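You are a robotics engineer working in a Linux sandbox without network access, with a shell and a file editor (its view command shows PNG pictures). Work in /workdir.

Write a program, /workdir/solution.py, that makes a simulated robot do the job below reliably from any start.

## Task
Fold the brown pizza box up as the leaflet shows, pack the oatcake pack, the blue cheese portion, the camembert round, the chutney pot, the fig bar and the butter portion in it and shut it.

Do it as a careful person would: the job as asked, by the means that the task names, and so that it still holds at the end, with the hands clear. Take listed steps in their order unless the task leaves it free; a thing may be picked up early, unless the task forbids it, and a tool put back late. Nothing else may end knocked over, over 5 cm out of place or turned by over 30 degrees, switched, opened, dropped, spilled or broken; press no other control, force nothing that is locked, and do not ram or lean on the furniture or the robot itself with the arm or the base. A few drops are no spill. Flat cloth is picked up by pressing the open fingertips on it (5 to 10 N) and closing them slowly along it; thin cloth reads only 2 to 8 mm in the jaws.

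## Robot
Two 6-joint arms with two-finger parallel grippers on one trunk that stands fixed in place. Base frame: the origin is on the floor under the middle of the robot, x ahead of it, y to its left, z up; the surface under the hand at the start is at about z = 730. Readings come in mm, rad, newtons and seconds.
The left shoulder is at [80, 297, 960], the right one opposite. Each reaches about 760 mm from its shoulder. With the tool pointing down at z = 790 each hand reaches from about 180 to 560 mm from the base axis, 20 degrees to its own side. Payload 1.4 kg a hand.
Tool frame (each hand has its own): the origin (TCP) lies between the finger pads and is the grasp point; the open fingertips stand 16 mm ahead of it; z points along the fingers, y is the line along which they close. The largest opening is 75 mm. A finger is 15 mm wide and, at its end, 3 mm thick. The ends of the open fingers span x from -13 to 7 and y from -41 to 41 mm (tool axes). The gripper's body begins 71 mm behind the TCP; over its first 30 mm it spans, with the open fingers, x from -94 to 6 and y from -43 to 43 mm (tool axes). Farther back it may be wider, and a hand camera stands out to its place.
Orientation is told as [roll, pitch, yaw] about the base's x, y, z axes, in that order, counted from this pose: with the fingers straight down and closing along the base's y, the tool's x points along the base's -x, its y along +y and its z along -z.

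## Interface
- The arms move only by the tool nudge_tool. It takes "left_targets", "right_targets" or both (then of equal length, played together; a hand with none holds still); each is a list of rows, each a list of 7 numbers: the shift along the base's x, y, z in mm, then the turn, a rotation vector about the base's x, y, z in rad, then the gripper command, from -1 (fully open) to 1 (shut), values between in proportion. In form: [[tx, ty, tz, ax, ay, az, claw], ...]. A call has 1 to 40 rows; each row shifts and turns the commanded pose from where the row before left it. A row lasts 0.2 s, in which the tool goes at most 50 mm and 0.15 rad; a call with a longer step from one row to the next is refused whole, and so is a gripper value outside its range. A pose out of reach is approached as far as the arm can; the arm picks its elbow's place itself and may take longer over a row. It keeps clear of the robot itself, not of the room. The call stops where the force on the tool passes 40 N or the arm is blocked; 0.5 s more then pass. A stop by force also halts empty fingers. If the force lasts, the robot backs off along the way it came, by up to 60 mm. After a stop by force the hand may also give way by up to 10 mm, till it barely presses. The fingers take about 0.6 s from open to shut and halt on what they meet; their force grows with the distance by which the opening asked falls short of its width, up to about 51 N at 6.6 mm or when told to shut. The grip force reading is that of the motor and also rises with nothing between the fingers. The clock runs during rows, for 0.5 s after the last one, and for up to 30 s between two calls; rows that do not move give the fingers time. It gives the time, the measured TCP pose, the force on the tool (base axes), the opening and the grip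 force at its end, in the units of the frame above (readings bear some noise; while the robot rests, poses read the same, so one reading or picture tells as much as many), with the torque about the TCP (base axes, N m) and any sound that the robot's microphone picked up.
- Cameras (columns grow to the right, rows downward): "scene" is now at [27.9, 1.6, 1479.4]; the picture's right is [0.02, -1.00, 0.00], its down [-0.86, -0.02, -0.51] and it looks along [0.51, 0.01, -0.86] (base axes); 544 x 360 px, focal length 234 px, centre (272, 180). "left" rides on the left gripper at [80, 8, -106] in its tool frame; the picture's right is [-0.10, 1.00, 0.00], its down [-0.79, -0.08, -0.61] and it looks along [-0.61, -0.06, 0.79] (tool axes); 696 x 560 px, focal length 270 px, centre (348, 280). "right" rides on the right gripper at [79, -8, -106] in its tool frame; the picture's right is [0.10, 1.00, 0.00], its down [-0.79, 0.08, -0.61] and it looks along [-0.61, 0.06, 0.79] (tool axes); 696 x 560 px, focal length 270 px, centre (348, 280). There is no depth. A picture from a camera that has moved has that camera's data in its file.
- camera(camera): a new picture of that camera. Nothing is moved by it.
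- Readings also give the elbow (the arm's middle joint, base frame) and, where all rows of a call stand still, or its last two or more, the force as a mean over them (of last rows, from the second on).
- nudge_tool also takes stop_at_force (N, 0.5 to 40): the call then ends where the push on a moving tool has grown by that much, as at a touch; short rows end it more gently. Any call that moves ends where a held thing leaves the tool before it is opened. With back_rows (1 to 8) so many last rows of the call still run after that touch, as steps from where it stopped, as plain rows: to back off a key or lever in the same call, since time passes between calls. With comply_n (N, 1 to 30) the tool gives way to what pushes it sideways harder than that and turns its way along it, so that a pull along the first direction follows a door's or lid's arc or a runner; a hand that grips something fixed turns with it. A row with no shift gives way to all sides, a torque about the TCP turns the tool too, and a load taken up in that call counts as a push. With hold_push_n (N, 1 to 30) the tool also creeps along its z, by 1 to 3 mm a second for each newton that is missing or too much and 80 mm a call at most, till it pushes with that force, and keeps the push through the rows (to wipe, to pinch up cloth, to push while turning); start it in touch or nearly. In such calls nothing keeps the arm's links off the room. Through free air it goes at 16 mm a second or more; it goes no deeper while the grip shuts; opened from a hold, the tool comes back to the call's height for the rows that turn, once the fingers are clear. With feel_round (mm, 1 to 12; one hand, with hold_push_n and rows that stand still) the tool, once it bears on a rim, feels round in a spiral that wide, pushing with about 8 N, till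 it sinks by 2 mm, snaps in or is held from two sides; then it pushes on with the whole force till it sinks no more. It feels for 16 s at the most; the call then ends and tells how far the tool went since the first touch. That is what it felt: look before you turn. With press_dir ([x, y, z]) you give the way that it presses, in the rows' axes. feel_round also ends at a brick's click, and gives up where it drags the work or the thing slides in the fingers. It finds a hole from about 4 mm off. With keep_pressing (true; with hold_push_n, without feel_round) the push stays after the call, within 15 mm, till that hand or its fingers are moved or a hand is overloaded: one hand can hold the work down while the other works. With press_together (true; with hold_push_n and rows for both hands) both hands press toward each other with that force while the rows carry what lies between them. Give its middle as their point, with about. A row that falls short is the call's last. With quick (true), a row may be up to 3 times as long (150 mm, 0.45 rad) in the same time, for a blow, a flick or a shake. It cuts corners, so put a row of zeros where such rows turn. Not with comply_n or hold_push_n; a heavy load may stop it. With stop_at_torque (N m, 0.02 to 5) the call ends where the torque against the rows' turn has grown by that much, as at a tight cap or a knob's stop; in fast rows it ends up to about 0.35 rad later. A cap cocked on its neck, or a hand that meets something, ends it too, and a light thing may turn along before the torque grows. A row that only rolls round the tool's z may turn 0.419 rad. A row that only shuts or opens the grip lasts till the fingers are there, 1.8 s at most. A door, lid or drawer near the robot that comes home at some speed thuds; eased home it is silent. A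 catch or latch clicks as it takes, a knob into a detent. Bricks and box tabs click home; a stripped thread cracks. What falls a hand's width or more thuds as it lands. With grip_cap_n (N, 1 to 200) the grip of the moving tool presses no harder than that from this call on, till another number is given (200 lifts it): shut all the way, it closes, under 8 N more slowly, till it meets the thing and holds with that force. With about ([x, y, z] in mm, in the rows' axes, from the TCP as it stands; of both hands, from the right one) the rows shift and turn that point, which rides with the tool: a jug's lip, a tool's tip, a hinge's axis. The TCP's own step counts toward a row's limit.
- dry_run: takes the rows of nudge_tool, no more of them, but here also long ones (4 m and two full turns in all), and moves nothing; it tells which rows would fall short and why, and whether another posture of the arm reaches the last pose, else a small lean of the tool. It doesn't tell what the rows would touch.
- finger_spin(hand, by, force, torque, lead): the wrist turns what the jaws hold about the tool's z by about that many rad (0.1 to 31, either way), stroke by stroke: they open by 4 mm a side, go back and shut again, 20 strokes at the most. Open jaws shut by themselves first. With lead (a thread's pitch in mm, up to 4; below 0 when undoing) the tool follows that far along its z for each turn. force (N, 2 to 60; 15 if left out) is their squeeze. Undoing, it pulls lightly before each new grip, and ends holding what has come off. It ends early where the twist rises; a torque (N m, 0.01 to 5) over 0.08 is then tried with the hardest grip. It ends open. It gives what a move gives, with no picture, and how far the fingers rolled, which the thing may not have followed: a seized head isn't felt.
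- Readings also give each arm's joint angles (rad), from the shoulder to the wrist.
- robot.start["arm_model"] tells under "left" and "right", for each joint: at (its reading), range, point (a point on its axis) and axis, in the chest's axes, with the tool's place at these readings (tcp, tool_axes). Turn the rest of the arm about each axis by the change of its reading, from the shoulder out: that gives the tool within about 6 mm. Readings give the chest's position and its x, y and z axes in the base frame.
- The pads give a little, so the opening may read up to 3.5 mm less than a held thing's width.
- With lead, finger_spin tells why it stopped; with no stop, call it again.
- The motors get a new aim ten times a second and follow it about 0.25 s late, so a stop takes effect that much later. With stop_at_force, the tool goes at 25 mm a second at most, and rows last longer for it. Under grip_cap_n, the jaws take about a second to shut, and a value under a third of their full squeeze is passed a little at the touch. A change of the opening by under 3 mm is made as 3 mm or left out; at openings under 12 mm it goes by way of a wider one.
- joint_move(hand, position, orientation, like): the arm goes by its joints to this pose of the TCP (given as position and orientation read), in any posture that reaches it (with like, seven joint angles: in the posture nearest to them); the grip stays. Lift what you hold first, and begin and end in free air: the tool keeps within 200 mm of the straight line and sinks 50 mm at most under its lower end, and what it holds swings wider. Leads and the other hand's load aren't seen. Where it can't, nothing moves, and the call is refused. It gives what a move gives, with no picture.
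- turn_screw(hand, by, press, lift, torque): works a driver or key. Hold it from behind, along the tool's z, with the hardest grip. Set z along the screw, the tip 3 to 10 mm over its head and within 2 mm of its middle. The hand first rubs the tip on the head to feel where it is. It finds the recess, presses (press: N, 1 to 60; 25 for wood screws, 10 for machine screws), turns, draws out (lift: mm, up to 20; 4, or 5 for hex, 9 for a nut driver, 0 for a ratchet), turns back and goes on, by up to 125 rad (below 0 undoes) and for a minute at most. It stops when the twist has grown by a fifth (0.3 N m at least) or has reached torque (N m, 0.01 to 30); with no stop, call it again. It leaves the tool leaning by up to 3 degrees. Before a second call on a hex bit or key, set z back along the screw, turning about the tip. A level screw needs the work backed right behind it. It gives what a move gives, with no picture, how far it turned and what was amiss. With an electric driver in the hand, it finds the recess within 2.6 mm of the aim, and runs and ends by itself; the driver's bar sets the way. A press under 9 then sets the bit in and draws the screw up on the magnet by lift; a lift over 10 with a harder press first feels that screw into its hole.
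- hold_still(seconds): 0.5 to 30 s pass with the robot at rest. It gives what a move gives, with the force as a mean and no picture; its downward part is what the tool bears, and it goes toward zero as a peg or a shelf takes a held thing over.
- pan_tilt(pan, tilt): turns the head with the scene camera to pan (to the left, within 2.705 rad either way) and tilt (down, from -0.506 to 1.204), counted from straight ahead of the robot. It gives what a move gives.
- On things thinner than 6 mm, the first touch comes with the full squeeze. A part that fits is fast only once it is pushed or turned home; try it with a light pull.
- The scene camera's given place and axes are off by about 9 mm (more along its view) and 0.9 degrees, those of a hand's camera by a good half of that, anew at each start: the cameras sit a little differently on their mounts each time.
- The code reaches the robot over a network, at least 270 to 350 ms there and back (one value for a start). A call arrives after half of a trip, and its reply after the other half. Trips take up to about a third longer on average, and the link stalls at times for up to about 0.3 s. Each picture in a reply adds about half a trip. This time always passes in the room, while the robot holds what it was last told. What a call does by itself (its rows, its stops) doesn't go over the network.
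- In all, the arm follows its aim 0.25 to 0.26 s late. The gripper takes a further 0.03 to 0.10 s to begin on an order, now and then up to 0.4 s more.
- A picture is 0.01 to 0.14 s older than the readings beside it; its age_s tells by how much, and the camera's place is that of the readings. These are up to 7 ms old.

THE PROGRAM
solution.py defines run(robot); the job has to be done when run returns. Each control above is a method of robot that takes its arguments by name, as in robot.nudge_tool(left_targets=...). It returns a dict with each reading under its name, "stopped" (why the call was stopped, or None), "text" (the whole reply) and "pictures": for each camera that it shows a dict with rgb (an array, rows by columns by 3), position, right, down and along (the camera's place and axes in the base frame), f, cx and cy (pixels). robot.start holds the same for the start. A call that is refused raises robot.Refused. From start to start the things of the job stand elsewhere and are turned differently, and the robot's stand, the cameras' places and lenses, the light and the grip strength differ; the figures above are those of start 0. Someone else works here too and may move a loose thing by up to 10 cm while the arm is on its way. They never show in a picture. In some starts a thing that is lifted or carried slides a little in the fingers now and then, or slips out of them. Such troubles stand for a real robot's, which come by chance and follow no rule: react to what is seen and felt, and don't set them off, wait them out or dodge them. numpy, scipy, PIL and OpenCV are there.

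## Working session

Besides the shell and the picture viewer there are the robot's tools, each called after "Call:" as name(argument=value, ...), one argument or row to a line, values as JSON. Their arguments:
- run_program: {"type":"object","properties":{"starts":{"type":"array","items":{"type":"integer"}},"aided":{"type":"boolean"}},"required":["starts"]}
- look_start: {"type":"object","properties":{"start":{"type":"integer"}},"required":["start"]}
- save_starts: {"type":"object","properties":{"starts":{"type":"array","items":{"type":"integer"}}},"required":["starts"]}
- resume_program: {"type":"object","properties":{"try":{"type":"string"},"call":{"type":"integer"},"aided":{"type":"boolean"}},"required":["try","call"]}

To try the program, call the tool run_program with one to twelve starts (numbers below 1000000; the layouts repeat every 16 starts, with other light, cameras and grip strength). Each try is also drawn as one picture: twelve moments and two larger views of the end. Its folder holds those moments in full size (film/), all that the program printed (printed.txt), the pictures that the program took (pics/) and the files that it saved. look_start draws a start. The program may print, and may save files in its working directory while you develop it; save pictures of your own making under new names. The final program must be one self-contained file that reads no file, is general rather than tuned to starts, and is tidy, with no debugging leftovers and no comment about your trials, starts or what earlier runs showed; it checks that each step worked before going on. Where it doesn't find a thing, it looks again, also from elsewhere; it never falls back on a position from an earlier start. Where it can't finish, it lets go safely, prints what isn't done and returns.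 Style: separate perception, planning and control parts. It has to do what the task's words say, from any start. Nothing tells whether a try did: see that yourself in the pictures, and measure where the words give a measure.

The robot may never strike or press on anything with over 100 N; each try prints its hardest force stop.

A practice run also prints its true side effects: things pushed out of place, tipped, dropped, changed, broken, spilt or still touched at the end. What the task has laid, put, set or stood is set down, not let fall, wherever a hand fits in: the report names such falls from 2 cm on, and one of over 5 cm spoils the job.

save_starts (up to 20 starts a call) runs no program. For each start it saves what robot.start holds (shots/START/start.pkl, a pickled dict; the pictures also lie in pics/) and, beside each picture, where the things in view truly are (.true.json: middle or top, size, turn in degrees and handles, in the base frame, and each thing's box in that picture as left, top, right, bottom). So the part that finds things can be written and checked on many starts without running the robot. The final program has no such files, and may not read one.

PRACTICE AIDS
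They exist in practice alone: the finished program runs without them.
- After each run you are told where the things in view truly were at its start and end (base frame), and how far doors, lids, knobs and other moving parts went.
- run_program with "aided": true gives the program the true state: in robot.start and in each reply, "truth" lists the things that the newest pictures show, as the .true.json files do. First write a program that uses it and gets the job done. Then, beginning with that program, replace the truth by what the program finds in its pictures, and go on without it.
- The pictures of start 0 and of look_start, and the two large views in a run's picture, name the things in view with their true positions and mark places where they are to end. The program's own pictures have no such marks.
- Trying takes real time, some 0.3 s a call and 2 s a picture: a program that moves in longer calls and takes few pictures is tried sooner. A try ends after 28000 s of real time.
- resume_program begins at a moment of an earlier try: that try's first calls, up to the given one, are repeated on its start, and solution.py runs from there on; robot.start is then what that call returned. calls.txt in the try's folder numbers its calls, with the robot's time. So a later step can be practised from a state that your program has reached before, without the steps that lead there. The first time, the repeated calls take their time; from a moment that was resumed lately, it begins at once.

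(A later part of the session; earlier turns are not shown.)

```bash
cd /workdir; cat kin.py; cat ctl2.py
```

```text
import numpy as np, pickle
from scipy.spatial.transform import Rotation as Rot
R0=np.diag([-1.,1.,-1.])
def ori(rpy): return Rot.from_euler('xyz',rpy).as_matrix()@R0
def rpy(R): return Rot.from_matrix(R@R0).as_euler('xyz')
def rod(a,t):
    K=np.array([[0,-a[2],a[1]],[a[2],0,-a[0]],[-a[1],a[0],0]])
    return np.eye(3)+np.sin(t)*K+(1-np.cos(t))*K@K
IDX=[0,1,3,4,5,6]
class Arm:
    def __init__(s,st,h):
        m=st['arm_model'][h]; c=np.array(st['chest position'])
        s.at=np.array(m['at'])[IDX]; s.rng=np.array(m['range'])[IDX]
        s.pt=np.array(m['point'])[IDX]+c; s.ax=np.array(m['axis'])[IDX]; s.ax/=np.linalg.norm(s.ax,axis=1)[:,None]
        s.tcp=np.array(m['tcp'])+c; s.R=Rot.from_matrix(np.array(m['tool_axes']).T).as_matrix()
    def chain(s,q):
        R=np.eye(3);t=np.zeros(3);P=[];A=[]
        for i in range(6):
            P.append(R@s.pt[i]+t);A.append(R@s.ax[i])
            Ri=rod(s.ax[i],q[i]-s.at[i]); t=t+R@(s.pt[i]-Ri@s.pt[i]); R=R@Ri
        return R@s.tcp+t,R@s.R,np.array(P),np.array(A)
    def fk(s,q): return s.chain(q)[:2]
    def jac(s,q):
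        p,R,P,A=s.chain(q); return np.vstack([np.cross(A,p-P).T,A.T])
    def ik(s,p,R,q=None,n=60):
        q=np.array(s.at if q is None else q,float)
        W=np.array([1,1,1,150,150,150.])
        for _ in range(n):
            pc,Rc,P,A=s.chain(q)
            e=np.r_[p-pc,Rot.from_matrix(R@Rc.T).as_rotvec()]*W
            if np.linalg.norm(e)<0.02: break
            J=np.vstack([np.cross(A,pc-P).T,A.T])*W[:,None]
            d=np.linalg.solve(J.T@J+25*np.eye(6),J.T@e); d*=min(1,0.4/np.abs(d).max())
            q=np.clip(q+d,s.rng[:,0],s.rng[:,1])
        return q,np.linalg.norm(e)
    def solve(s,p,R):
        best=None
        for j6 in(0,-1.4,1.4):
            q,e=s.ik(p,R,[np.arctan2(*(p-s.pt[0])[1::-1]),.8,1.4,.8,1.57,j6])
            if e<.1: return q,e
            if best is None or e<best[1]: best=q,e
        return best
def spheres(A,q,w=75):
    p,R,P,X=A.chain(q); S=[]
    for t in np.linspace(0,1,6): S.append([*(P[1]+(P[2]-P[1])*t),45]); S.append([*(P[2]+(P[3]-P[2])*t),45-8*t])
    S.append([*P[3],48]); c=P[5]+X[5]*((P[4]-P[5])@X[5]); u=(P[4]-c)/np.linalg.norm(P[4]-c)
    S+= [[*c,38],[*(c+u*45),38],[*((c+P[3])/2+u*40),38]]
    for x,y,z,r in [(-44,0,-125,34),(-44,0,-90,34),(-70,-35,-87,25),(-70,35,-87,25),(-15,-35,-87,25),(-15,35,-87,25),(92,0,-118,24),(45,0,-130,14),(0,0,-135,14)]+[(x,s*(w/2+t),z,r) for s in(-1,1) for x,z,r,t in[(0,8,9,0),(-8,-12,16,2),(-20,-40,26,5),(-60,-60,20,12),(-15,-60,20,12)]]:
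        S.append([*(p+R@[x,y,z]),r])
    return np.array(S)
def gap(a,b): return (np.linalg.norm(a[:,None,:3]-b[None,:,:3],axis=2)-a[:,None,3]-b[None,:,3]).min()
def start(i): return pickle.load(open(f'/workdir/shots/{i}/start.pkl','rb'))
FRIC=np.array([0.0048,0.017,0.012,0.013,0.012,0.010])
KP=np.array([80,80,80,10,10,10.])
FLEX=np.radians([.2,.03,.11,.4,.32,.3])
d=np.radians
np.set_printoptions(precision=1,suppress=True,linewidth=170)
def grav(A,q):
    p,R,P,X=A.chain(q); M=[((P[1]+P[2])/2,1.4,2),((P[2]+P[3])/2,1.0,3),((P[3]+P[4])/2,.45,4),(P[5],.4,5),(p+R@[-30,0,-80],.75,6)]
    return np.array([sum(-9.81*m*((c-P[j])[1]*X[j][0]-(c-P[j])[0]*X[j][1]) for c,m,k in M if k>j)/1000 for j in range(6)])
def toolR(z,y):
    z=np.array(z,float); z/=np.linalg.norm(z); y=np.array(y,float); y-=z*(y@z); y/=np.linalg.norm(y)
    return np.c_[np.cross(y,z),y,z]
def tipoff(side,w): return np.array([0,side*w/2,16.])
class Hand:
    def __init__(s,st,name):
        s.name=name; s.arm=Arm(st,name); s.off=np.zeros(6); s.tau=np.zeros(6); s.read(st)
        s.cp,s.cR=s.arm.fk(s.qm); s.cp,s.cR=np.array(st[name+'_position']),ori(st[name+'_orientation']); s.cq=s.qm.copy(); s.goal=s.q.copy(); s.lead=np.zeros(6); s.u=s.qm.copy()
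        s.w=75.; s.sq=0.; s.f=np.zeros(3); s.load=0.; s.side=0; s.m=np.zeros(3); s.robot_stop=False
    def setoff(s,off): s.goal=s.goal+off-s.off; s.off=np.array(off)
    def read(s,r):
        h=s.name; s.qm,_=s.arm.ik(np.array(r[h+'_position']),ori(r[h+'_orientation']),np.array(r[h+'_joint angles'])[IDX])
        s.q=s.qm+s.off+FLEX*(grav(s.arm,s.qm)-s.tau); s.p,s.R=s.arm.fk(s.q)
        s.width=r[h+'_gripper_width']; s.force=np.array(r[h+'_ft_force']); s.mom=np.array(r[h+'_moment']); s.grip=r[h+'_gripper_force']
    def felt(s):
        p,R,P,A=s.arm.chain(s.q); J=np.cross(A,p+R@tipoff(s.side,s.width)-P)/1000; w=1/(FRIC*KP)
        return np.linalg.lstsq(J*w[:,None],KP*(s.cq-s.qm-s.lead*.5)*w,rcond=None)[0]
    def tip(s): return s.p+s.R@tipoff(s.side,s.width)
    def resync(s,r):
        s.tau=np.zeros(6); s.read(r); s.cp,s.cR=np.array(r[s.name+'_position']),ori(r[s.name+'_orientation']); s.cq=s.qm.copy(); s.u=s.qm.copy(); s.goal=s.q.copy(); s.lead=np.zeros(6); s.f=np.zeros(3); s.m=np.zeros(3)
    def claw(s): return float(np.clip(1-2*(s.w-s.sq)/75.,-1,1))
    def row(s,q,k=1):
        s.goal=q.copy(); p,R,P,A=s.arm.chain(q); s.tau=np.cross(A,p+R@tipoff(s.load,s.w)-P)@s.f/1000+A@s.m
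        u=q-s.off-FLEX*grav(s.arm,q)+s.tau*(FLEX+1/KP)
        s.lead=np.clip(s.lead+4*(u-s.u),-FRIC*k,FRIC*k); s.u=u
        s.cq=np.clip(u+s.lead,s.arm.rng[:,0]+0.01,s.arm.rng[:,1]-0.01); p,R=s.arm.fk(s.cq)
        step=np.r_[p-s.cp,Rot.from_matrix(R@s.cR.T).as_rotvec()]; s.cp,s.cR=p,R
        n=int(max(np.linalg.norm(step[:3])/49,np.linalg.norm(step[3:])/.148))+1
        return [[*map(float,step/n),s.claw()]]*n
    def to(s,p,R,w=None,f=(0,0,0),side=0,load=None,sq=0.,speed=120.,turn=.55,m=(0,0,0)):
        w0,f0,l0,s0,m0=s.w,s.f,s.load,s.sq,s.m; w=w0 if w is None else w; f=np.array(f,float); m=np.array(m,float); load=side if load is None else load; s.side=side
        p0,Ra=s.arm.fk(s.goal); p0=p0+Ra@tipoff(side,w0); rv=Rot.from_matrix(R@Ra.T).as_rotvec(); p=np.array(p,float); rows=[]
        n=int(max(np.linalg.norm(p-p0)/(speed*.2),np.linalg.norm(rv)/(turn*.2),np.linalg.norm(f-f0)/4,abs(w-w0)/(speed*.2)))+1
        for k in np.arange(1,n+1)/n:
            s.w,s.f,s.load,s.sq,s.m=w0+(w-w0)*k,f0+(f-f0)*k,l0+(load-l0)*k,sq,m0+(m-m0)*k; Rk=Rot.from_rotvec(rv*k).as_matrix()@Ra
            q,e=s.arm.ik(p0+(p-p0)*k-Rk@tipoff(side,s.w),Rk,s.goal); rows+=s.row(q)
        if e>1: print('IK short',s.name,p,round(e,1))
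        return rows
    def still(s,n): return [[0.]*6+[s.claw()]]*n
STATE=('cp','cR','cq','goal','lead','u','w','sq','f','load','side','m','tau','off')
def bad(k):
    assert 'out of reach' not in k
class Ctl:
    def __init__(s,robot,resume=None):
        s.states={}; s.robot=robot; st=robot.start; s.H={h:Hand(st,h) for h in('left','right')}; s.L=s.H['left']; s.Rt=s.H['right']; s.last=st; s.n=0; s.log=[]; s.moves=[]; s.fake=type(robot).__name__=='Fake'; s.T={}; s.note(st)
        import atexit; atexit.register(s.save)
        if resume and not s.fake:
            import glob; D=glob.glob(f'/workdir/runs/{resume[0]}*')[0]; s.n=resume[1]; s.states={k:v for k,v in pickle.load(open(D+'/states.pkl','rb')).items() if k<=s.n}
            for h,H in s.H.items(): H.__dict__.update(s.states[max(s.states)][h]); H.read(st)
    def note(s,r):
        s.new=set()
        for t in r.get('truth') or []: s.T[t['name'].replace('brown pizza ','')]=t; s.new.add(t['name'].replace('brown pizza ',''))
    def send(s,right=None,left=None,**kw):
        rows={h:v for h,v in(('right',right),('left',left)) if v}; n=max(len(v) for v in rows.values())
        for h in rows: rows[h]=rows[h]+s.H[h].still(n-len(rows[h]))
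        for k in range(0,n,40):
            r=s.robot.nudge_tool(**{h+'_targets':v[k:k+40] for h,v in rows.items()},**kw); s.n+=1; s.take(r)
            if r['stopped']:
                print('STOP',r['stopped'][:170])
                for h in rows: s.H[h].resync(r); s.H[h].robot_stop=True
                break
        s.moves.append({h:(H.cq.copy(),H.qm.copy(),H.force,H.mom,H.f,H.lead.copy()) for h,H in s.H.items()})
        s.states[s.n]={h:{k:getattr(H,k) for k in STATE} for h,H in s.H.items()}
        return r
    def sync(s,H):
        H.robot_stop=False
        if s.fake: return
        p,R=H.cp,H.cR; r=s.robot.joint_move(hand=H.name,position=list(map(float,p)),orientation=list(map(float,rpy(R)))); s.n+=1; s.take(r)
    def wait(s,t): s.take(s.robot.hold_still(seconds=t)); s.n+=1
    def take(s,r):
        s.last=r; s.note(r)
        for l in r.get('text','').split('\n'):
            if any(k in l.lower() for k in('sound','click','heard','thud')): print('SOUND',s.n,l[:100])
        for H in s.H.values(): H.read(r)
        for k,v in r.items():
            if k not in ('stopped','text','time_s','chest position','chest axes','head pan, tilt','truth','pictures') and not k.startswith(('left_','right_')) and 'joints allow' not in k and not k.startswith('stop'):
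                print('EXTRA',s.n,k,str(v)[:150]); bad(k)
    def pic(s,cam='right'):
        r=s.robot.camera(camera=cam); s.n+=1; P=dict(r['pictures'][cam]); P['cam']=cam; P['truth']=r.get('truth'); P['n']=s.n; s.note(r)
        P['hands']={h:(H.qm.copy(),H.tau.copy(),H.width) for h,H in s.H.items()}; s.log.append(P); P['rgb']=np.array(P['rgb']); return P
    def say(s,tag='',h='right'):
        H=s.H[h]; g,Rg=H.arm.fk(H.goal); t=H.p+H.R@tipoff(H.side,H.width); f=lambda v:' '.join(f'{x:.0f}' for x in v)
        ang=' '.join(f"{n[4:].replace('right ','n').replace('left ','f').replace('front','F').replace('back','B').replace(' ','')}={t['now']:.0f}" for n,t in s.T.items() if n in s.new and 'now' in t and s.changed(n,t['now'])); b=s.T['box']
        print(s.n,tag,f"tip({f((t-s.c)@s.B)}) e({f((t-g-Rg@tipoff(H.side,H.w))@s.B)}) r({f(np.degrees(Rot.from_matrix(H.R@Rg.T).as_rotvec())@s.B)}) f({f(H.felt()@s.B*10)}) w{H.width:.0f} g{H.grip:.0f} | {ang} [{f(b['centre'][:2])} {b['yaw']%360-180:.0f} t{b['tilt']}]")
    def changed(s,n,a):
        S=s.__dict__.setdefault('shown',{})
        if abs(S.get(n,0)-a)>1.4: S[n]=a; return True
    def save(s):
        for n in('states','log','moves'): pickle.dump(getattr(s,n),open(n+'.pkl','wb'))
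    def frame(s,c,yaw): s.B=Rot.from_euler('z',np.radians(yaw)).as_matrix(); s.c=np.array([c[0],c[1],730.])
    def reframe(s):
        if s.fake and hasattr(s,'c'): return
        b=s.T['box']; s.frame(b['centre'],b['yaw']+180.)
    def W(s,*p): return s.c+s.B@np.array(p,float)
def drag(C,goal,at=(0,-60)):
    R=ori(d([0,0,0])); W=C.W; H=C.Rt; p=W(*at,3)
    C.send(H.to(p+[0,0,50],R,75,speed=200)); C.send(H.to(p+[0,0,5],R,speed=80)+H.to(p,R,f=[0,0,-8]))
    for k in range(4):
        C.reframe(); e=np.r_[goal-C.c[:2],0]
        if np.linalg.norm(e)<4: break
        p=p+e; C.send(H.to(p,R,f=3.5*e/np.linalg.norm(e)+[0,0,-8],speed=60))
        if C.fake: C.c=C.c+e
    C.send(H.to(p,R)+H.to(p+[0,0,60],R)); C.reframe(); C.say('dragged')
OFF3={'right':d([1.29,-0.25,0.22,-2.35,1.88,0.6]),'left':d([0.34,2.02,-3.61,2.23,2.49,-2.04])}
def pinch(C,H,c,e,L,th0,th1,name,a=None,N=18,S=12,phmax=35,pull=0,cam='right',sgn=1,verbose=True):
    """c: crease point on the card's top (base frame), e: outward unit vector"""
    e=np.array(e,float); up=np.array([0,0,1.])
    def RR(t): return toolR(e*np.sin(d(t))-up*np.cos(d(t)),-sgn*e)
    def wv(th,ph): return a*np.cos(d(ph))+L*np.cos(d(th-ph))+3*np.sin(d(th-ph)),-a*np.sin(d(ph))+L*np.sin(d(th-ph))-3*np.cos(d(th-ph))
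    if a is None: a=min(69-L*np.cos(d(th0))-3*np.sin(d(th0)),40)
    p=c-a*e; F=-N*up-pull*e; ph=-3 if th0<20 else 0
    C.send(H.to(p+up*(20+L*np.sin(d(th0))),RR(ph),75,side=sgn)+H.to(p+up*5,RR(ph),side=sgn,speed=60))
    C.send(H.to(p,RR(ph),f=-N*up,side=sgn,load=sgn*(.4 if th0<20 else 1))); w,v0=wv(th0,ph)
    C.send(H.to(p,RR(ph),w-1,f=F,side=sgn,load=sgn*(.6 if th0<20 else 1),sq=8)+H.still(2),grip_cap_n=S); C.pic(cam); C.say(f'{name} closed',H.name)
    a=H.width-(w-a)+1; p=c-a*e; v0=max(v0,0); rows=[]; T=np.linspace(th0,th1,int((th1-th0)/(2.5 if th0<5 else 5))+1)[1:]
    for k,th in enumerate(T):
        P=np.linspace(-3,phmax,200); P=P[P>=ph-.01]; ph=P[np.argmin(abs(wv(th,P)[1]-(v0 if th0>5 else wv(th0,-3)[1])))]
        rows+=H.to(p,RR(ph),max(wv(th,ph)[0],0),f=F,side=sgn,sq=15)
        if k==len(T)//2 or k==len(T)-1: C.send(rows+H.still(1)); rows=[]; C.pic(cam); C.say(f'{name} th{th:.0f} ph{ph:.0f} w{H.w:.0f} a{a:.0f}',H.name)
    r=max(0.6*(th1-12),th0); ph2=min(ph,max(r-35,0) if r>20 else ph)
    C.send(H.to(p,RR(ph2),min(wv(r,ph2)[0]+10,75),f=-8*up,side=sgn,speed=60),grip_cap_n=200)
    C.send(H.to(p+up*5,RR(ph2),side=sgn)+H.to(p+up*60,RR(0),side=sgn)); C.pic(cam); C.say(f'{name} up',H.name)
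def corner(C,H,c,e,L,th0,phs,name,N=14,S=25,cam='right',sgn=1,hold=0,ph0=-3,shut=False):
    e=np.array(e,float); up=np.array([0,0,1.]); ax=np.cross(e,up)
    def RR(t): return toolR(e*np.sin(d(t))-up*np.cos(d(t)),-sgn*e)
    p=c-3*e; F=-N*up; ph=ph0; w=min(L*np.cos(d(th0-ph))+20,75)
    C.send(H.to(p+up*(20+L*np.sin(d(th0))),RR(ph),w,side=sgn)+H.to(p+up*5,RR(ph),side=sgn,speed=60)+H.to(p,RR(ph),f=F,side=sgn))
    C.send(H.to(p,RR(ph),w-15,f=F,side=sgn,sq=15)+H.still(2),grip_cap_n=S); C.pic(cam); C.say(f'{name} closed',H.name); p=c-e
    for ph in phs:
        if shut: C.send(H.to(p,H.arm.fk(H.goal)[1],H.width,f=F,side=sgn,sq=75,m=H.m)+H.still(5),grip_cap_n=200); C.pic(cam); C.say(f'{name} shut',H.name)
        C.send(H.to(p,RR(ph),H.width,f=F,side=sgn,sq=75 if shut else 15,m=ax*.7,turn=.35)); C.pic(cam); C.say(f'{name} ph{ph}',H.name)
    for k in range(hold): C.wait(15); C.pic(cam); C.say('held',H.name)
    p=c-4*e; C.send(H.to(p,RR(max(ph-45,0)),H.width,f=-8*up,side=sgn,sq=5)+H.to(p,RR(max(ph-45,0)),65,f=-8*up,side=sgn),grip_cap_n=200)
    C.send(H.to(p+up*5,RR(0),side=sgn)+H.to(p+up*60,RR(0),side=sgn)); C.pic(cam); C.say(f'{name} up',H.name)
```

```bash
cd /workdir; cat prim.py
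```

```text
UP=np.array([0,0,1.])
def ang(C,n,k=0): return k if C.fake else min(((len(m),t['now']) for m,t in C.T.items() if 'now' in t and all(w in m.split() for w in n.split())),default=(0,0))[1]
def rot(ax,deg): return Rot.from_rotvec(np.array(ax,float)/np.linalg.norm(ax)*d(deg)).as_matrix()
class Crease:
    def __init__(s,c,e,L,sgn,lean=0): s.c,s.e,s.L,s.sgn,s.lean=c,np.array(e,float),L,sgn,lean
    def R(s,ph): return toolR(s.e*np.sin(d(ph))-UP*np.cos(d(ph)),-s.sgn*s.e)@rot([0,1,0],-s.lean)
    def wv(s,a,th,ph):
        x,z=a+s.L*np.cos(d(th))+1.5*np.sin(d(th)),s.L*np.sin(d(th))-1.5*np.cos(d(th))-1.5
        return x*np.cos(d(ph))+z*np.sin(d(ph)),-x*np.sin(d(ph))+z*np.cos(d(ph))
def snd(C,H,rows,**kw): return C.send(**{H.name:rows},**kw)
def can(H,p,R,g=0,w=0): return H.arm.solve(p-R@tipoff(g,w),R)[1]<.1
def pin(C,H,p,az,ph,g=1,N=14,w=50):
    e=rot(UP,az)@C.B[:,0]
    for ph in range(ph,70,3):
        R=toolR(e*np.sin(d(ph))-UP*np.cos(d(ph)),-g*e)
        if can(H,p+e*8,R,g,w) and can(H,p+UP*50,R,g,w): break
    snd(C,H,H.to(p+UP*50,R,w,side=g,speed=200,turn=.7)+H.still(2)+H.to(p+UP*3,R,side=g,speed=80)+H.still(1)+H.to(p,R,f=-N*UP,side=g))
def unpin(C,H,up=70):
    p,R=H.arm.fk(H.goal); g=H.side; p=p+R@tipoff(g,H.w); snd(C,H,H.to(p+UP*3,R,side=g)+H.to(p+UP*up,R,side=g))
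def brace(H,f):
    p,R=H.arm.fk(H.goal); return H.to(p+R@tipoff(H.side,H.w),R,f=f,side=H.side)
def settle(C,H,tol=2.5):
    for k in range(2):
        g,Rg=H.arm.fk(H.goal); e=H.p+H.R@tipoff(0,0)-g-Rg@tipoff(0,0)
        if np.linalg.norm(e[:2])<tol or C.fake: break
        H.lead=H.lead+H.goal-H.q; snd(C,H,H.row(H.goal,1.8)+H.still(1))
def land(C,H,K,a,ph,N,load,w=75,up=20):
    p=K.c-a*K.e; g=K.sgn
    snd(C,H,H.to(p+UP*max(65,H.p[2]-760),K.R(ph),w,side=g,speed=200,turn=.7)+H.still(1)+H.to(p+UP*up,K.R(ph),side=g,speed=80)+H.still(1)); settle(C,H)
    snd(C,H,H.to(p+UP*2,K.R(ph),side=g,speed=35)+H.still(1)+H.to(p,K.R(ph),f=-N*UP,side=g,load=g*load)); return p
def leave(C,H,K,p,ph,w,name):
    g=K.sgn
    snd(C,H,H.to(p,K.R(ph),H.width,f=-6*UP,side=g,sq=2)+H.to(p,K.R(ph),w,f=-6*UP,side=g),grip_cap_n=200)
    snd(C,H,H.to(p+UP*5,K.R(ph),side=g)+H.to(p+UP*65,K.R(0),side=g))
    if H.robot_stop: C.sync(H)
    C.pic(); C.say(name+' up'); C.reframe()
def lift(C,H,K,name,a=18,N=20,S=14,top=20):
    g=K.sgn; p=land(C,H,K,a,-4,N,.2); F=-N*UP-3*K.e
    snd(C,H,H.to(p,K.R(-4),K.L+a-2,f=F,side=g,load=.3*g,sq=8)+H.still(2),grip_cap_n=S); w=H.width
    snd(C,H,H.to(p,K.R(8),w,f=F,side=g,sq=25,turn=.14)+H.to(p,K.R(top),w,f=F,side=g,sq=25,turn=.25)); C.pic(); C.say(name+' rolled')
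    leave(C,H,K,p,top-12,75,name)
def topmost(H,K,top):
    while not can(H,K.c+4*K.e,K.R(top+2),K.sgn,45): top-=2
    return top
def stick(C,H,K,th0,name,top=52,a=8,S=11):
    g=K.sgn; e=K.e; ax=np.cross(e,UP); N=19; w=K.wv(a,th0,-3)[0]; top=topmost(H,K,top)
    land(C,H,K,a,-3,N,.6 if th0<15 else 1,min(w+18,75)); p=K.c-(a-3)*e
    snd(C,H,H.to(p,K.R(-3),w,f=-N*UP-2*e,side=g,sq=10)+H.still(3),grip_cap_n=S); C.say(name+' closed')
    snd(C,H,H.to(p,K.R(top*.4),H.width,f=-18*UP-e,side=g,sq=25,m=.25*ax,turn=.3),grip_cap_n=S+3)
    if not H.robot_stop: snd(C,H,H.to(p,K.R(top),H.width,f=-15*UP,side=g,sq=25,m=.4*ax,turn=.25),grip_cap_n=S+6)
    C.pic(); C.say(name+f' roll {top}')
    leave(C,H,K,K.c-4*e,top-22,68,name)
def clamp(C,H,K,th0,name,top=50,hold=10,ph=-14):
    g=K.sgn; e=K.e; ax=np.cross(e,UP); pull=np.zeros(3)
    pose=lambda t,s,y=0:(K.c-1.5*UP+pull*np.clip(t/(top-12),0,1)+s*(UP*np.cos(d(t))-e*np.sin(d(t)))+y*(e*np.cos(d(t))+UP*np.sin(d(t))),K.R(t))
    ph=max(ph,th0-92)
    while not all(can(H,*pose(ph-2,s,20)) for s in(10,60)): ph+=2
    dl=d(90+ph-th0); yB=max(K.L*np.sin(dl),0)+18; yA=-8 if th0<60 else -18; s0=max(yB*np.tan(d(-ph))+1,4); s=min(max(K.L*(1-np.cos(dl))+s0-3,10),K.L-20)
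    if th0>60: s0=s=K.L-26
    p,R=pose(ph,s0,(yA+yB)/2)
    while not can(H,*pose(top+2,s)):
        if e[0]<-.5 and K.c[0]+pull[0]>245: pull[0]-=5
        else: top-=1
    snd(C,H,H.to(p+UP*60,R,yB-yA,speed=200,turn=.7)+H.still(1)+H.to(p+UP*40,R,speed=60)+H.still(1)); settle(C,H)
    snd(C,H,H.to(p,R,speed=40)+H.to(p,R,f=-2*UP)+H.still(1)); C.say(name+f' ph{ph} s{s:.0f} pull{pull[0]}')
    snd(C,H,H.to(*pose(ph,s),3,sq=75,f=-5*UP,m=.4*ax,speed=70)+H.still(5),grip_cap_n=200); C.pic(); C.say(name+' shut'); rows=[]; ok=1.2<H.width<12 or C.fake
    if ok:
        for t in np.linspace(ph,top,12)[1:]: rows+=H.to(*pose(t,s),sq=75,f=-6*UP,m=.7*ax)
        snd(C,H,rows+H.still(3)); C.pic(); C.say(name+f' top {top}'); C.wait(hold); rows=[]
        for t in np.linspace(top,-3,10)[1:]: rows+=H.to(*pose(t,s),sq=75,f=-3*UP)
        ph=-3
    p,R=pose(ph,s); snd(C,H,rows+H.to(p,R,40 if ok else 70)+H.still(1)+H.to(p+UP*55,R)); C.pic(); C.say(name+' up'); C.reframe(); return ok
def fold3(C,K,n,name,**kw):
    th=0
    for k in range(6):
        if th<7: lift(C,C.Rt,K(),name+' lift',top=24)
        elif th<23: stick(C,C.Rt,K(),th,name+' stick')
        elif clamp(C,C.Rt,K(),th,name+' clamp',**kw) or C.fake: break
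        th=ang(C,n,[10,28][min(k,1)])
def side(C,sx,n): fold3(C,lambda:Crease(C.W(94*sx,0,3),sx*C.B[:,0],49,sx),n,'nf'[sx>0],top=58)
def ear(C,H,sx,sy,lean,name,top=150,r=42,u=22):
    X,Y=C.B[:,0],C.B[:,1]
    def pose(th):
        e=rot(ax,sx*sy*th)@(sy*Y); return c+r*e,toolR(-ax,np.cross(-ax,sx*e))
    for lean in range(lean,-10,-2):
        ax=UP*np.cos(d(lean))+sx*X*np.sin(d(lean)); c=C.W(94*sx,95.5*sy,1.5)+ax*u
        if all(can(H,pose(t)[0]+UP*z,pose(t)[1]) for t,z in((0,50),(45,10),(85,50))): break
    print('lean',lean)
    p,R=pose(0)
    snd(C,H,H.to(p+UP*45,R,45,speed=200,turn=.7)+H.still(2)+H.to(p,R,speed=70)+H.to(p,R,3,sq=10)+H.still(3),grip_cap_n=18); C.say(name+' closed'); rows=[]
    for th in np.linspace(0,top,26)[1:]: rows+=H.to(*pose(th),sq=10,m=ax*sx*sy*.15)
    snd(C,H,rows+H.still(10)); C.pic(); C.say(name+' top'); rows=[]
    for th in np.linspace(top,85,12)[1:]: rows+=H.to(*pose(th),sq=10)
    p,R=pose(85); snd(C,H,rows+H.still(1)+H.to(p,R,28)+H.still(2)+H.to(p+UP*45,R),grip_cap_n=200); C.pic(); C.say(name+' up'); C.reframe()
def ears(C):
    H,L=C.Rt,C.L
    for sx,at,az,order in((-1,(70,185),-100,(1,-1)),(1,(-20,185),-90,(-1,1))):
        if sx<0: snd(C,H,H.to(C.W(-20,-60,110),ori(d([0,0,0])),speed=200))
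        pin(C,L,C.W(*at,3),az,46)
        for sy in order: ear(C,H,sx,sy,8 if sx<0 else 4,'ear'+'nf'[sx>0]+'BF'[sy>0])
        unpin(C,L,40)
def frontR(C,ph,lean):
    X,Y=C.B[:,0],C.B[:,1]; z=(Y*np.sin(d(ph))-UP*np.cos(d(ph)))*np.cos(d(lean))+X*np.sin(d(lean)); return toolR(z,Y*np.cos(d(ph))+UP*np.sin(d(ph)))
def track(C,H,p,R,w,name,side=0,add=(0,0,0),cap=9,speed=60,**kw):
    f=H.felt()+add; f[:2]*=min(1,cap/max(np.linalg.norm(f[:2]),1e-6)); f[2]=np.clip(f[2],-18,8)
    snd(C,H,H.to(p,R,w,f=f,side=side,speed=speed,**kw))
    if name: C.pic(); C.say(name,H.name)
def front_prep(C):
    H,L=C.Rt,C.L; C.send(left=L.to(C.W(0,310,130),frontR(C,-40,10),0,speed=200)); K=lambda:Crease(C.W(-25,151.5,3),C.B[:,1],50,-1)
    C.send(H.to(C.W(-25,140,100),K().R(0),75,speed=200,turn=.7))
    for k in range(4):
        th=ang(C,'inner wall',[0,12,25,25][k])+ang(C,'wall top',0)
        if th<7: lift(C,H,K(),'F lift',a=14,top=36)
        elif th<16: stick(C,H,K(),th,'F stick',top=46,a=7)
        else: break
def front_pin(C):
    H=C.Rt; K=Crease(C.W(-94,-45,3),-C.B[:,0],49,-1,22); R=K.R(1); p=K.c+UP*20
    C.send(H.to(C.W(-60,40,120),K.R(0),50,speed=200,turn=.7)+H.to(p+UP*60+4*K.e,R,speed=200)+H.still(2)+H.to(p+4*K.e,R,speed=80))
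    C.send(H.to(p,R,3,sq=75)+H.still(4)+H.to(p,R,sq=75,f=-13*UP,m=.2*np.cross(K.e,UP)),grip_cap_n=200); C.pic(); C.say('pinned'); C.reframe()
def front_sweep(C,x0=-5,n0=0):
    H,L=C.Rt,C.L; X,Y=C.B[:,0],C.B[:,1]; P=lambda y,z:C.W(x0,y,z); lean=6
    while not all(can(L,P(y,z),frontR(C,ph,lean-3),-1,42) for y,z,ph in((75,30,0),(72,55,-8))): lean+=2
    R=lambda ph,l=lean:frontR(C,ph,l)
    if not n0: C.send(left=L.to(P(217,45),R(-40,8),0,side=-1,speed=150)+L.still(2)+L.to(P(211,6),R(-40,8),side=-1,speed=60)+L.to(P(187,6),R(-40,8),side=-1,speed=50))
    for n,(y,z,ph,l,w,fy,fz) in enumerate(((174,50,-40,10,0,-3,0),(139,80,-36,14,0,-2,-.5),(103,86,-26,18,0,-1.6,-2),(77,76,-16,lean,56,-.7,-4),(64,58,-8,lean,56,0,-6),(67,37,-2,lean,54,1,-6),(78,26,0,lean,34,3,-4))):
        if n<n0: continue
        C.send(left=L.to(P(y,z),R(ph,l),w,f=fy*Y+fz*UP,side=-1,speed=60))
        if n>3: C.pic(); C.say(f's{n}','left')
    C.send(left=L.to(P(76,7),R(0),40,f=2*Y-4*UP,side=-1,speed=40)+L.to(P(96,6),R(0),8,f=-1*Y-3*UP,sq=75,speed=40)+L.still(6),grip_cap_n=200); C.pic(); C.say('shut','left')
    for k in range(3):
        C.send(left=L.to(P(96,10),R(0),30)+L.still(1)+L.to(P(96,36),R(0),speed=60)+L.to(P(96,36),R(0),9,sq=75)+L.still(8),grip_cap_n=5)
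        r=C.send(left=L.to(P(96,24),R(0),9,f=-14*UP,sq=75,speed=40)+L.still(4),grip_cap_n=5); C.pic(); C.say('push','left')
        if 'click' in r.get('heard','') or C.fake: break
    C.send(left=L.to(P(96,14),R(0),sq=75)+L.to(P(96,20),R(0),36)+L.still(2)+L.to(P(96,90),R(0)),grip_cap_n=200)
def letgo(C,H,w=40,up=60):
    p,R=H.arm.fk(H.goal); p=p+R@tipoff(0,0); snd(C,H,H.to(p,R,sq=75)+H.to(p,R,w)+H.still(1)+H.to(p+UP*up,R),grip_cap_n=200)
def hold_front(C,N=10):
    L=C.L; lean=6; p=C.W(-5,96,26)
    while not all(can(L,p+UP*z,frontR(C,-2,lean-3)) for z in(0,60)): lean+=2
    R=frontR(C,-2,lean); C.send(left=L.to(p+UP*60,R,45,speed=200)+L.still(2)+L.to(p,R,speed=70)+L.to(p,R,9,sq=20)+L.still(3)+L.to(p,R,sq=20,f=-N*UP),grip_cap_n=20)
def U(t): return np.array([0,-np.cos(d(t)),np.sin(d(t))])
def lidpt(C,al,la,X,s,h): return C.W(*(np.array([X,-99.2,1.5])+49*U(al)+s*U(al+la)+h*U(al+la+90)))
def raise_lid(C):
    H=C.Rt; X,Y=C.B[:,0],C.B[:,1]; R=lambda l:toolR(Y*np.sin(d(l))-UP*np.cos(d(l)),-X); P=lambda al,la:lidpt(C,al,la,-92,152,20)
    C.send(H.to(P(0,0)+UP*60,R(10),40,speed=200,turn=.7)+H.still(2)+H.to(P(0,0),R(10),speed=60)+H.to(P(0,0),R(10),3,sq=20)+H.still(4),grip_cap_n=16); C.pic(); C.say('wing held')
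    for T in(np.linspace(0,45,8)[1:],np.linspace(45,100,9)[1:]):
        rows=[]
        for t in T: rows+=H.to(P(t*.9,t*.1),R(10-t*.3),sq=20)
        C.send(rows+H.still(2)); C.pic(); C.say(f'raised {t}')
    C.wait(4); rows=[]
    for t in np.linspace(100,50,8)[1:]: rows+=H.to(P(t*.9,t*.1),R(10-t*.3),sq=20)
    p=P(45,5); C.send(rows+H.to(p,R(-5),26)+H.still(2)+H.to(p+U(140)*60,R(-5)),grip_cap_n=200); C.pic(); C.say('lid left')
def shut(C,x0=-10):
    H,L=C.Rt,C.L; X,Y=C.B[:,0],C.B[:,1]; R=lambda ph:frontR(C,ph,20); pl,Rl=L.arm.fk(L.goal); pl=pl+Rl@tipoff(0,0)
    C.send(left=L.to(pl,Rl,sq=75,f=-10*UP)+L.still(3),grip_cap_n=200)
    C.send(H.to(C.W(-60,-260,260),R(10),0,speed=200,turn=.7)+H.to(C.W(-40,-350,200),R(40),speed=200,turn=.7)+H.to(C.W(x0-10,-330,110),R(62),speed=150))
    C.send(H.to(C.W(x0,-200,108),R(62))+H.to(C.W(x0,-120,98),R(58),f=3*Y-UP),left=L.still(6)+L.to(pl,Rl,sq=75,f=-10*UP-2*Y,m=.3*X)); C.pic(); C.say('up'); C.reframe()
    P=lambda la,s:lidpt(C,90,la,x0,s,-4)
    for la,s,ph,fy,fz in((20,48,52,4.5,3),(38,48,45,3,6)):
        C.send(H.to(P(la,s),R(ph),f=fy*Y-fz*UP,speed=40)+H.still(1)); C.pic(); C.say(f'la{la}'); C.reframe()
    RL=frontR(C,-55,15); Q=lambda y,z:C.W(0,y,z)
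    C.send(left=L.to(pl,Rl,sq=75)+L.to(pl+Y*6,Rl,28)+L.still(1)+L.to(Q(106,60),Rl)+L.to(Q(135,62),RL,0)+L.to(Q(112,42),RL,speed=60)+L.to(Q(102,42),RL,speed=30)); C.pic('left'); C.say('left ready','left'); C.reframe()
    for la,s,ph,fy,fz in((52,48,38,3,8),(64,50,32,2.5,9),(74,52,27,2,10)):
        C.send(H.to(P(la,s),R(ph),f=fy*Y-fz*UP,speed=40)+H.still(1)); C.pic(); C.say(f'la{la}'); C.reframe()
    if ang(C,'lid',70)<55: return
    C.send(H.to(P(78,54),R(25),f=2*Y-12*UP)+H.still(2)); C.pic('left'); C.say('landed'); C.reframe()
    C.send(left=L.to(Q(118,50),RL)+L.to(Q(116,64),RL,speed=60)+L.still(2)); C.pic('left'); C.say('left ready','left')
    for fl in(3,6,9):
        C.send(H.to(P(78,54),R(25),f=(fl*.7)*Y-13*UP),left=L.to(Q(96-fl,62),RL,f=-fl*Y,speed=30)+L.still(3)); C.pic('left'); C.say('tuck','left')
        if ang(C,'lid',70)>81: break
    C.send(left=L.to(Q(100,64),RL)+L.to(Q(170,90),RL),right=H.to(P(84,54),R(22),f=-14*UP)); C.pic('left'); C.say('in'); C.reframe()
    C.send(H.to(P(90,54),R(20),f=-18*UP)+H.still(10)); C.pic('left'); C.say('pressed'); C.wait(15)
    C.send(H.to(P(90,54),R(20))+H.to(P(90,54)+UP*90,R(10),speed=60)); C.pic('left'); C.pic(); C.say('off'); C.wait(20); C.pic('left'); C.pic(); C.say('end')
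```

```bash
cd /workdir; for f in e27.py e28.py e31.py e32.py mk.sh fake.py show.py rect.py fitc.py cal2.py lay.py mont.py; do echo "#### $f"; cat $f; done; ls runs; du -sh runs
```

```text
#### e27.py
def run(robot):
    C=Ctl(robot); H=C.Rt; H.setoff(OFF3['right']); C.L.setoff(OFF3['left']); C.reframe(); W=C.W
    drag(C,np.array([420,-185.]),at=(0,-70))
    side(C,-1,'right side')
    C.send(H.to(W(60,-20,110),ori(d([0,0,80])),speed=200))
    side(C,1,'left side')
    ears(C)
#### e28.py
def run(robot):
    C=Ctl(robot,('037',50)); H=C.Rt
    if C.fake:
        H.setoff(OFF3['right']); C.L.setoff(OFF3['left']); C.frame((400,-187),0)
    C.reframe()
    clamp(C,H,Crease(C.W(94,0,3),C.B[:,0],49,1),31,'f clamp',top=58)
    ears(C); front_prep(C); front_pin(C); front_sweep(C)
#### e31.py
def run(robot):
    C=Ctl(robot,('046',149)); H=C.Rt; L=C.L
    if C.fake:
        H.setoff(OFF3['right']); L.setoff(OFF3['left']); C.frame((389,-214),-1); front_pin(C)
    C.pic(); C.reframe(); letgo(C,H); C.pic(); C.say('let go'); C.send(left=L.to(C.W(30,330,150),frontR(C,-20,10),speed=200))
    C.send(H.to(C.W(0,0,110),ori(d([0,0,0])),speed=200)); drag(C,np.array([412,-135.]),at=(0,0)); C.pic(); C.say('check')
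    if ang(C,'front wall',90)<85: return
    C.send(H.to(C.W(0,-300,110),ori(d([0,0,0])),speed=200)); C.pic()
    fold3(C,lambda:Crease(C.W(-25,-336.5,3),-C.B[:,1],41.5,1),'flap','flap',top=52,hold=10)
    C.send(H.to(C.W(-60,-257,110),ori(d([0,0,60])),speed=200))
    for sx,n in((-1,'right'),(1,'left')):
        fold3(C,lambda:Crease(C.W(89.6*sx,-257,3),sx*C.B[:,0],41.4,sx),n+' wing',n[0]+'wing',top=58)
        C.send(H.to(C.W(0,-257,110),ori(d([0,0,80])),speed=200))
#### e32.py
def run(robot):
    C=Ctl(robot,('049',306)); H=C.Rt; L=C.L
    if C.fake:
        H.setoff(OFF3['right']); L.setoff(OFF3['left']); C.frame((414,-126),-5); hold_front(C)
    C.pic(); C.reframe(); shut(C)
#### mk.sh
#!/bin/bash
(cat kin.py; sed '/^def pinch/,$d' ctl2.py; cat prim.py $1.py) > solution.py; python3 fake.py ${2:-3} 2>&1 | grep -E 'IK short|REFUSED|PLATE|ARMGAP|Error|Traceback|File|END' | head -${3:-12}
#### fake.py
"""ideal kinematic stand-in for the robot: catches crashes and unreachable poses"""
import sys,runpy,os,numpy as np
from kin import *
from lay import truth
class Fake:
    class Refused(Exception): pass
    def __init__(s,i):
        s.start=start(i); s.T=list(truth(i).values()); s.start['truth']=s.T; s.r={k:v for k,v in s.start.items() if k!='pictures'}
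        s.A={h:Arm(s.start,h) for h in('left','right')}; s.p={h:np.array(s.r[h+'_position']) for h in s.A}; s.R={h:ori(s.r[h+'_orientation']) for h in s.A}; s.q={h:np.array(s.r[h+'_joint angles'])[IDX] for h in s.A}; s.t=0; s.n=0; s.said=0
    def nudge_tool(s,left_targets=None,right_targets=None,**kw):
        s.n+=1
        for h,rows in(('left',left_targets),('right',right_targets)):
            if rows is None: continue
            assert 1<=len(rows)<=40
            for r in rows:
                if np.linalg.norm(r[:3])>50 or np.linalg.norm(r[3:6])>.15 or abs(r[6])>1: print('REFUSED',s.n,h,np.round(r,2))
                s.p[h]=s.p[h]+r[:3]; s.R[h]=Rot.from_rotvec(r[3:6]).as_matrix()@s.R[h]; s.q[h],e=s.A[h].ik(s.p[h],s.R[h],s.q[h])
                S=spheres(s.A[h],s.q[h])[12:]; g=(np.hypot(np.maximum(S[:,0]-135,0),np.maximum(abs(S[:,2]-845)-45,0))-S[:,3]).min()
                if g<15 and s.said!=s.n: print('PLATE',s.n,h,round(g)); s.said=s.n
            n=len(rows); s.r[h+'_position']=list(s.p[h]); s.r[h+'_orientation']=list(rpy(s.R[h])); s.r[h+'_joint angles']=list(np.insert(s.q[h],2,0)); s.r[h+'_gripper_width']=(1-rows[-1][6])*37.5
        g=gap(*[spheres(s.A[h],s.q[h],s.r[h+'_gripper_width']) for h in s.A])
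        if g<15: print('ARMGAP',s.n,round(g))
        s.t+=n*.2+.8; s.r['time_s']=s.t
        return dict(s.r,stopped=None,pictures={})
    def hold_still(s,seconds): s.n+=1; return dict(s.r,stopped=None,pictures={})
    def pan_tilt(s,**k): s.n+=1; return dict(s.r,stopped=None,pictures=s.start['pictures'])
    def camera(s,camera): s.n+=1; return dict(pictures=s.start['pictures'],truth=s.T)
if __name__=='__main__':
    os.makedirs('/tmp/fake',exist_ok=True); os.chdir('/tmp/fake'); F=Fake(int(sys.argv[1])); runpy.run_path('/workdir/solution.py')['run'](F); print('END',F.n,F.t)
#### show.py
import sys,glob,pickle
from mont import *
run=glob.glob(f'/workdir/runs/{sys.argv[1]}*')[0]; L=pickle.load(open(run+'/log.pkl','rb'))
if len(sys.argv)<3: print([(P['n'],P['cam'][0]) for P in L]); sys.exit()
a=sys.argv[2]
sel=L if a=='all' else [P for P in L if P['cam']==a] if a[0].isalpha() else [P for P in L if int(a.split('-')[0])<=P['n']<=int(a.split('-')[1])] if '-' in a else [P for v in a.split(',') for P in L if P['n']==int(v)]
sc=float(sys.argv[3]) if len(sys.argv)>3 else .6
crop=eval(sys.argv[4]) if len(sys.argv)>4 else None
ims=[Image.fromarray(P['rgb']).rotate(0 if P['cam']=='scene' else 180) for P in sel]
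w=(crop[2]-crop[0] if crop else max(i.width for i in ims))*sc
mont(ims,'/workdir/v/m.png',min(len(ims),int(1700//w)),sc,crop=crop,labels=[f"{P['n']} {P['cam']}" for P in sel])
#### rect.py
import numpy as np, cv2, pickle
from PIL import Image
from scipy.spatial.transform import Rotation as Rot
def camRt(P): 
    R=np.array([P['right'],P['down'],P['along']]); U,_,V=np.linalg.svd(R); return U@V,np.array(P['position'])
def proj(P,R,t,X):
    c=(X-t)@R.T; return np.stack([P['cx']+P['f']*c[...,0]/c[...,2],P['cy']+P['f']*c[...,1]/c[...,2]],-1),c[...,2]
def boxT(c,yaw):
    a=np.radians(yaw); return np.array([[np.cos(a),-np.sin(a),0],[np.sin(a),np.cos(a),0],[0,0,1]]),np.array([c[0],c[1],730.])
def rectify(P,R,t,B,s=2.5,X=(-165,165),Y=(-400,230),z=3):
    ys=np.arange(Y[1],Y[0],-1/s); xs=np.arange(X[1],X[0],-1/s)
    G=np.stack([np.repeat(xs[:,None],len(ys),1),np.repeat(ys[None],len(xs),0),np.full((len(xs),len(ys)),z)],-1)
    uv,d=proj(P,R,t,G@B[0].T+B[1]); uv[d<1]=-10
    return cv2.remap(P['rgb'],uv[...,0].astype('f4'),uv[...,1].astype('f4'),cv2.INTER_CUBIC)
#### fitc.py
from rect import *
from scipy.optimize import least_squares
from scipy.ndimage import gaussian_filter1d, map_coordinates
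CRE=[((-94,-90),(-94,90)),((94,-90),(94,90)),((-85,99),(85,99)),((-85,-99.2),(85,-99.2)),((-85,-148.2),(85,-148.2)),((-80,-336.3),(80,-336.3)),((-89.6,-160),(-89.6,-325)),((89.6,-160),(89.6,-325)),
 ((-100,95.4),(-138,95.4)),((100,95.4),(138,95.4)),((-100,-95.9),(-138,-95.9)),((100,-95.9),(138,-95.9))]
def samples(segs,step=10):
    C=[];N=[];T=[]
    for a,b in segs:
        a=np.array(a,float);b=np.array(b,float);L=np.linalg.norm(b-a);t=(b-a)/L;n=max(int(L/step),1)
        for k in range(n): C.append(a+(b-a)*(k+.5)/n);T.append(t);N.append([-t[1],t[0]])
    z=lambda v,h:np.c_[v,np.full(len(v),h)]
    return z(C,3),z(T,0),z(N,0)
def fit(P,B,R,t,ranges=(14,8,5,4)):
    g=np.log(P['rgb'].astype('f4').mean(2)+5); dark=cv2.dilate((P['rgb'].max(2).astype(int)-P['rgb'].min(2)<18).astype('u1'),np.ones((5,5)))
    C,T,N=samples(CRE); C=C@B[0].T+B[1];T=T@B[0].T;N=N@B[0].T
    for rg in ranges:
        s=np.arange(-rg-8,rg+8.1,.5); a=np.linspace(-5,5,9)
        G=C[:,None,None]+N[:,None,None]*s[None,:,None,None]+T[:,None,None]*a[None,None,:,None]
        uv,d=proj(P,R,t,G); ok=((d>10)&(uv[...,0]>1)&(uv[...,0]<g.shape[1]-2)&(uv[...,1]>1)&(uv[...,1]<g.shape[0]-2))
        pr=map_coordinates(g,[uv[...,1],uv[...,0]],order=1).mean(2)
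        bad=map_coordinates(dark,[uv[...,1],uv[...,0]],order=0).max((1,2))
        ok=ok.all((1,2))&(bad==0)
        rid=gaussian_filter1d(pr,4,axis=1)-gaussian_filter1d(pr,10,axis=1,mode='nearest')
        rid[:,:16]=0;rid[:,-16:]=0
        k=rid.argmin(1); st=-rid.min(1); ok&=(st>0.012)&(st<0.08)&(k>16)&(k<len(s)-17)
        M=C+N*s[k][:,None]; uv,_=proj(P,R,t,M[ok]); ray=np.c_[(uv-[P['cx'],P['cy']])/P['f'],np.ones(len(uv))]
        def res(x):
            w=ray@(R@Rot.from_rotvec(x[:3]).as_matrix().T); tt=t+x[3:]
            X=tt+w*((733-tt[2])/w[:,2])[:,None]
            return np.r_[((X-C[ok])*N[ok]).sum(1),x[:3]*3,x[3:]*.02]
        o=least_squares(res,np.zeros(6),loss='cauchy',f_scale=max(.6,rg/6),x_scale=[.01]*3+[1]*3); x=o.x
        R=R@Rot.from_rotvec(x[:3]).as_matrix().T; t=t+x[3:]
    return R,t,ok.sum(),np.median(abs(o.fun[:-6]))
if __name__=='__main__':
    np.set_printoptions(precision=1,suppress=True)
    L=pickle.load(open('runs/005_start3/log.pkl','rb')); B=boxT([419,-136],1.5); S=0;W=0
    for i,P in enumerate(L[:-1]):
        R0,t0=camRt(P); R,t,n,e=fit(P,B,R0,t0); H=P['hands'][P['cam']]
        dR=R.T@R0; tip=t+dR@(H[0]-t0)
        print(i,P['cam'],n,round(e,2),'dcam',t-t0,'drot',np.degrees(Rot.from_matrix(dR).as_rotvec()),'in tool',np.degrees(Rot.from_matrix(dR).as_rotvec())@H[1],'dtcp',tip-H[0],np.sign(H[3]))
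        if i in (0,1,2,3,4,5,6,7,8,11,13,15,16,17,19):
            im=rectify(P,R,t,B,s=3).astype('f4').mean(2); Q=dict(P); Q['rgb']=cv2.erode((P['rgb'].max(2).astype(int)-P['rgb'].min(2)>25).astype('u1')|(np.arange(560)<230)[:,None].astype('u1'),np.ones((5,5))).astype('f4')
            m=cv2.erode((rectify(Q,R,t,B,s=3)>.99).astype('f4'),np.ones((5,5)))
            lg=np.log(np.maximum(im,0)+5); hp=lg-cv2.GaussianBlur(lg*m,(0,0),25)/(cv2.GaussianBlur(m,(0,0),25)+1e-6)
            ys=np.arange(230,-400,-1/3); xs=np.arange(165,-165,-1/3); c=(t-B[1])@B[0]
            w=m/((xs[:,None]-c[0])**2+(ys[None]-c[1])**2+c[2]**2)**3*1e12
            S=S+hp*w;W=W+w
    im=np.clip(S/(W+1e-9)*700+140,0,255).astype('u1'); im=cv2.cvtColor(im,cv2.COLOR_GRAY2RGB)
    for y in range(-400,230,50): cv2.putText(im,str(y),((230-y)*3,12),0,.4,(255,0,0)); cv2.line(im,((230-y)*3,0),((230-y)*3,25),(255,0,0))
    for x in range(-150,151,50): cv2.putText(im,str(x),(0,(165-x)*3),0,.4,(255,0,0)); cv2.line(im,(0,(165-x)*3),(25,(165-x)*3),(255,0,0))
    Image.fromarray(im).save('v/m.png')
#### cal2.py
from cal import *
out=pickle.load(open('cal3.pkl','rb')); st=start(3)
def grav(A,q):
    p,R,P,X=A.chain(q); M=[((P[1]+P[2])/2,1.4,2),((P[2]+P[3])/2,1.0,3),((P[3]+P[4])/2,.45,4),(P[5],.4,5),(p+R@[-30,0,-80],.75,6)]
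    return np.array([sum(np.cross(c-P[j],[0,0,-9.81*m])@X[j] for c,m,k in M if k>j)/1000 for j in range(6)])
for h in('right','left'):
  A=Arm(st,h); O=[o for o in out if o['h']==h and o['n']>=35]; G=sorted({o['g'] for o in O})
  for o in O: o['tg']=grav(A,o['q']); p,R,P,X=A.chain(o['q']); o['te']=-np.cross(X,p+16*R[:,2]-P)@o['f']/1000; o['mR']=R.T@o['R0'].T; o['mt']=R.T@(o['t0']-p)
  for use in([0,0,0,0],[1,0,0,0],[1,1,0,0],[1,1,1,0],[1,1,1,1]):
    def res(x):
        r=[]
        for o in O:
            q=o['q']+x[:6]+use[0]*x[12:18]*o['te']+use[1]*x[12:18]*o['tg']+use[2]*x[18:24]*np.tanh((o['tg']+o['te'])/.15)+use[3]*x[24:30]*np.sign(o['lead'])
            p,R=A.fk(q); Rc=R@Rot.from_rotvec(x[6:9]).as_matrix()@o['mR']; t=p+R@(o['mt']+x[9:12]*100)
            b=x[30+3*G.index(o['g']):][:3]; Rb=Rot.from_rotvec([0,0,b[2]]).as_matrix(); c=np.array([400,-140,0])
            Rm=Rb@o['R'].T; tm=c+Rb@(o['t']-c)+[b[0]*100,b[1]*100,0]; dR=Rm@Rc.T
            r.append(np.r_[tm+dR@(p-t)-p,np.degrees(Rot.from_matrix(dR).as_rotvec())*2])
        return np.r_[np.ravel(r),x[:12]*10,x[12:30]*20,x[30:]*100]
    s=least_squares(res,np.zeros(30+3*len(G)),loss='cauchy',f_scale=1); x=s.x; r=s.fun[:6*len(O)].reshape(-1,6)
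    print(h,use,len(O),'res',1.48*np.median(abs(r),0)/[1,1,1,2,2,2],'\n off',np.degrees(x[:6]),'mount',np.degrees(x[6:9]),x[9:12]*100,'\n flex',np.degrees(x[12:18]),'back',np.degrees(x[18:24]),'dir',np.degrees(x[24:30]))
#### lay.py
import json,glob,numpy as np
def truth(i):
    T={}
    for c in('left','right','scene'):
        J=json.load(open(f'/workdir/shots/{i}/pics/000_{c}.true.json'))
        for t in (J if isinstance(J,list) else J['things']): T[t['name']]=t
    return T
if __name__=='__main__':
  np.set_printoptions(precision=0,suppress=True,linewidth=200)
  for i in range(16):
    T=truth(i); b=T['brown pizza box']; a=np.radians(b['yaw']+180); B=np.array([[np.cos(a),-np.sin(a)],[np.sin(a),np.cos(a)]]); c=np.array(b['centre'][:2])
    t=T['steel tray']; g=np.radians(t['yaw']); G=np.array([[np.cos(g),-np.sin(g)],[np.sin(g),np.cos(g)]])
    K=(np.array([[80,135],[-80,135],[-80,-135],[80,-135]])@G.T+t['centre'][:2]-c)@B
    Lb=(np.array([60,300])-c)@B; Rb=(np.array([60,-300])-c)@B
    print(i,c,(b['yaw']+360)%360-180,'L',Lb,int(np.linalg.norm(Lb)),'R',Rb,int(np.linalg.norm(Rb)),'tray minY',int(K[:,1].min()),'at X',int(K[K[:,1].argmin(),0]),'ctr',K.mean(0),'yaw',round((t['yaw']-b['yaw'])%180), [n for n in T if 'pizza' not in n and n.split()[0] not in('oatcake','blue','camembert','chutney','fig','butter','steel')])
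#### mont.py
import sys
from PIL import Image, ImageDraw
def mont(files,out,cols,scale=1,crop=None,labels=None):
    ims=[Image.open(f).convert('RGB') if isinstance(f,str) else f for f in files]
    if crop: ims=[i.crop(crop) for i in ims]
    ims=[i.resize((int(i.width*scale),int(i.height*scale)),Image.LANCZOS) for i in ims]
    w=max(i.width for i in ims);h=max(i.height for i in ims)
    rows=(len(ims)+cols-1)//cols
    M=Image.new('RGB',(w*cols,h*rows))
    for k,i in enumerate(ims):
        d=ImageDraw.Draw(i); d.text((3,3),labels[k] if labels else (files[k][-28:] if isinstance(files[k],str) else str(k)),fill=(255,255,0))
        M.paste(i,((k%cols)*w,(k//cols)*h))
    M.save(out)
002_start0
003_start3
004_start3
005_start3
006_start3
007_start3
008_start3
009_start3
010_start3
011_start3
012_start3
013_start3
014_start3
015_start3
016_start4
017_start4
018_start4
019_start4
020_start4
021_start3
022_start3
023_start3
024_start3
025_start3
026_start3
027_start3
028_start3
029_start3
030_start3
031_start3
032_start3
033_start3
034_start3
035_start3
036_start3
037_start3
038_start3
039_start3
040_start3
041_start3
042_start3
043_start3
044_start3
045_start3
046_start3
047_start3
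048_start3
049_start3
050_start3
1.2G	runs
```

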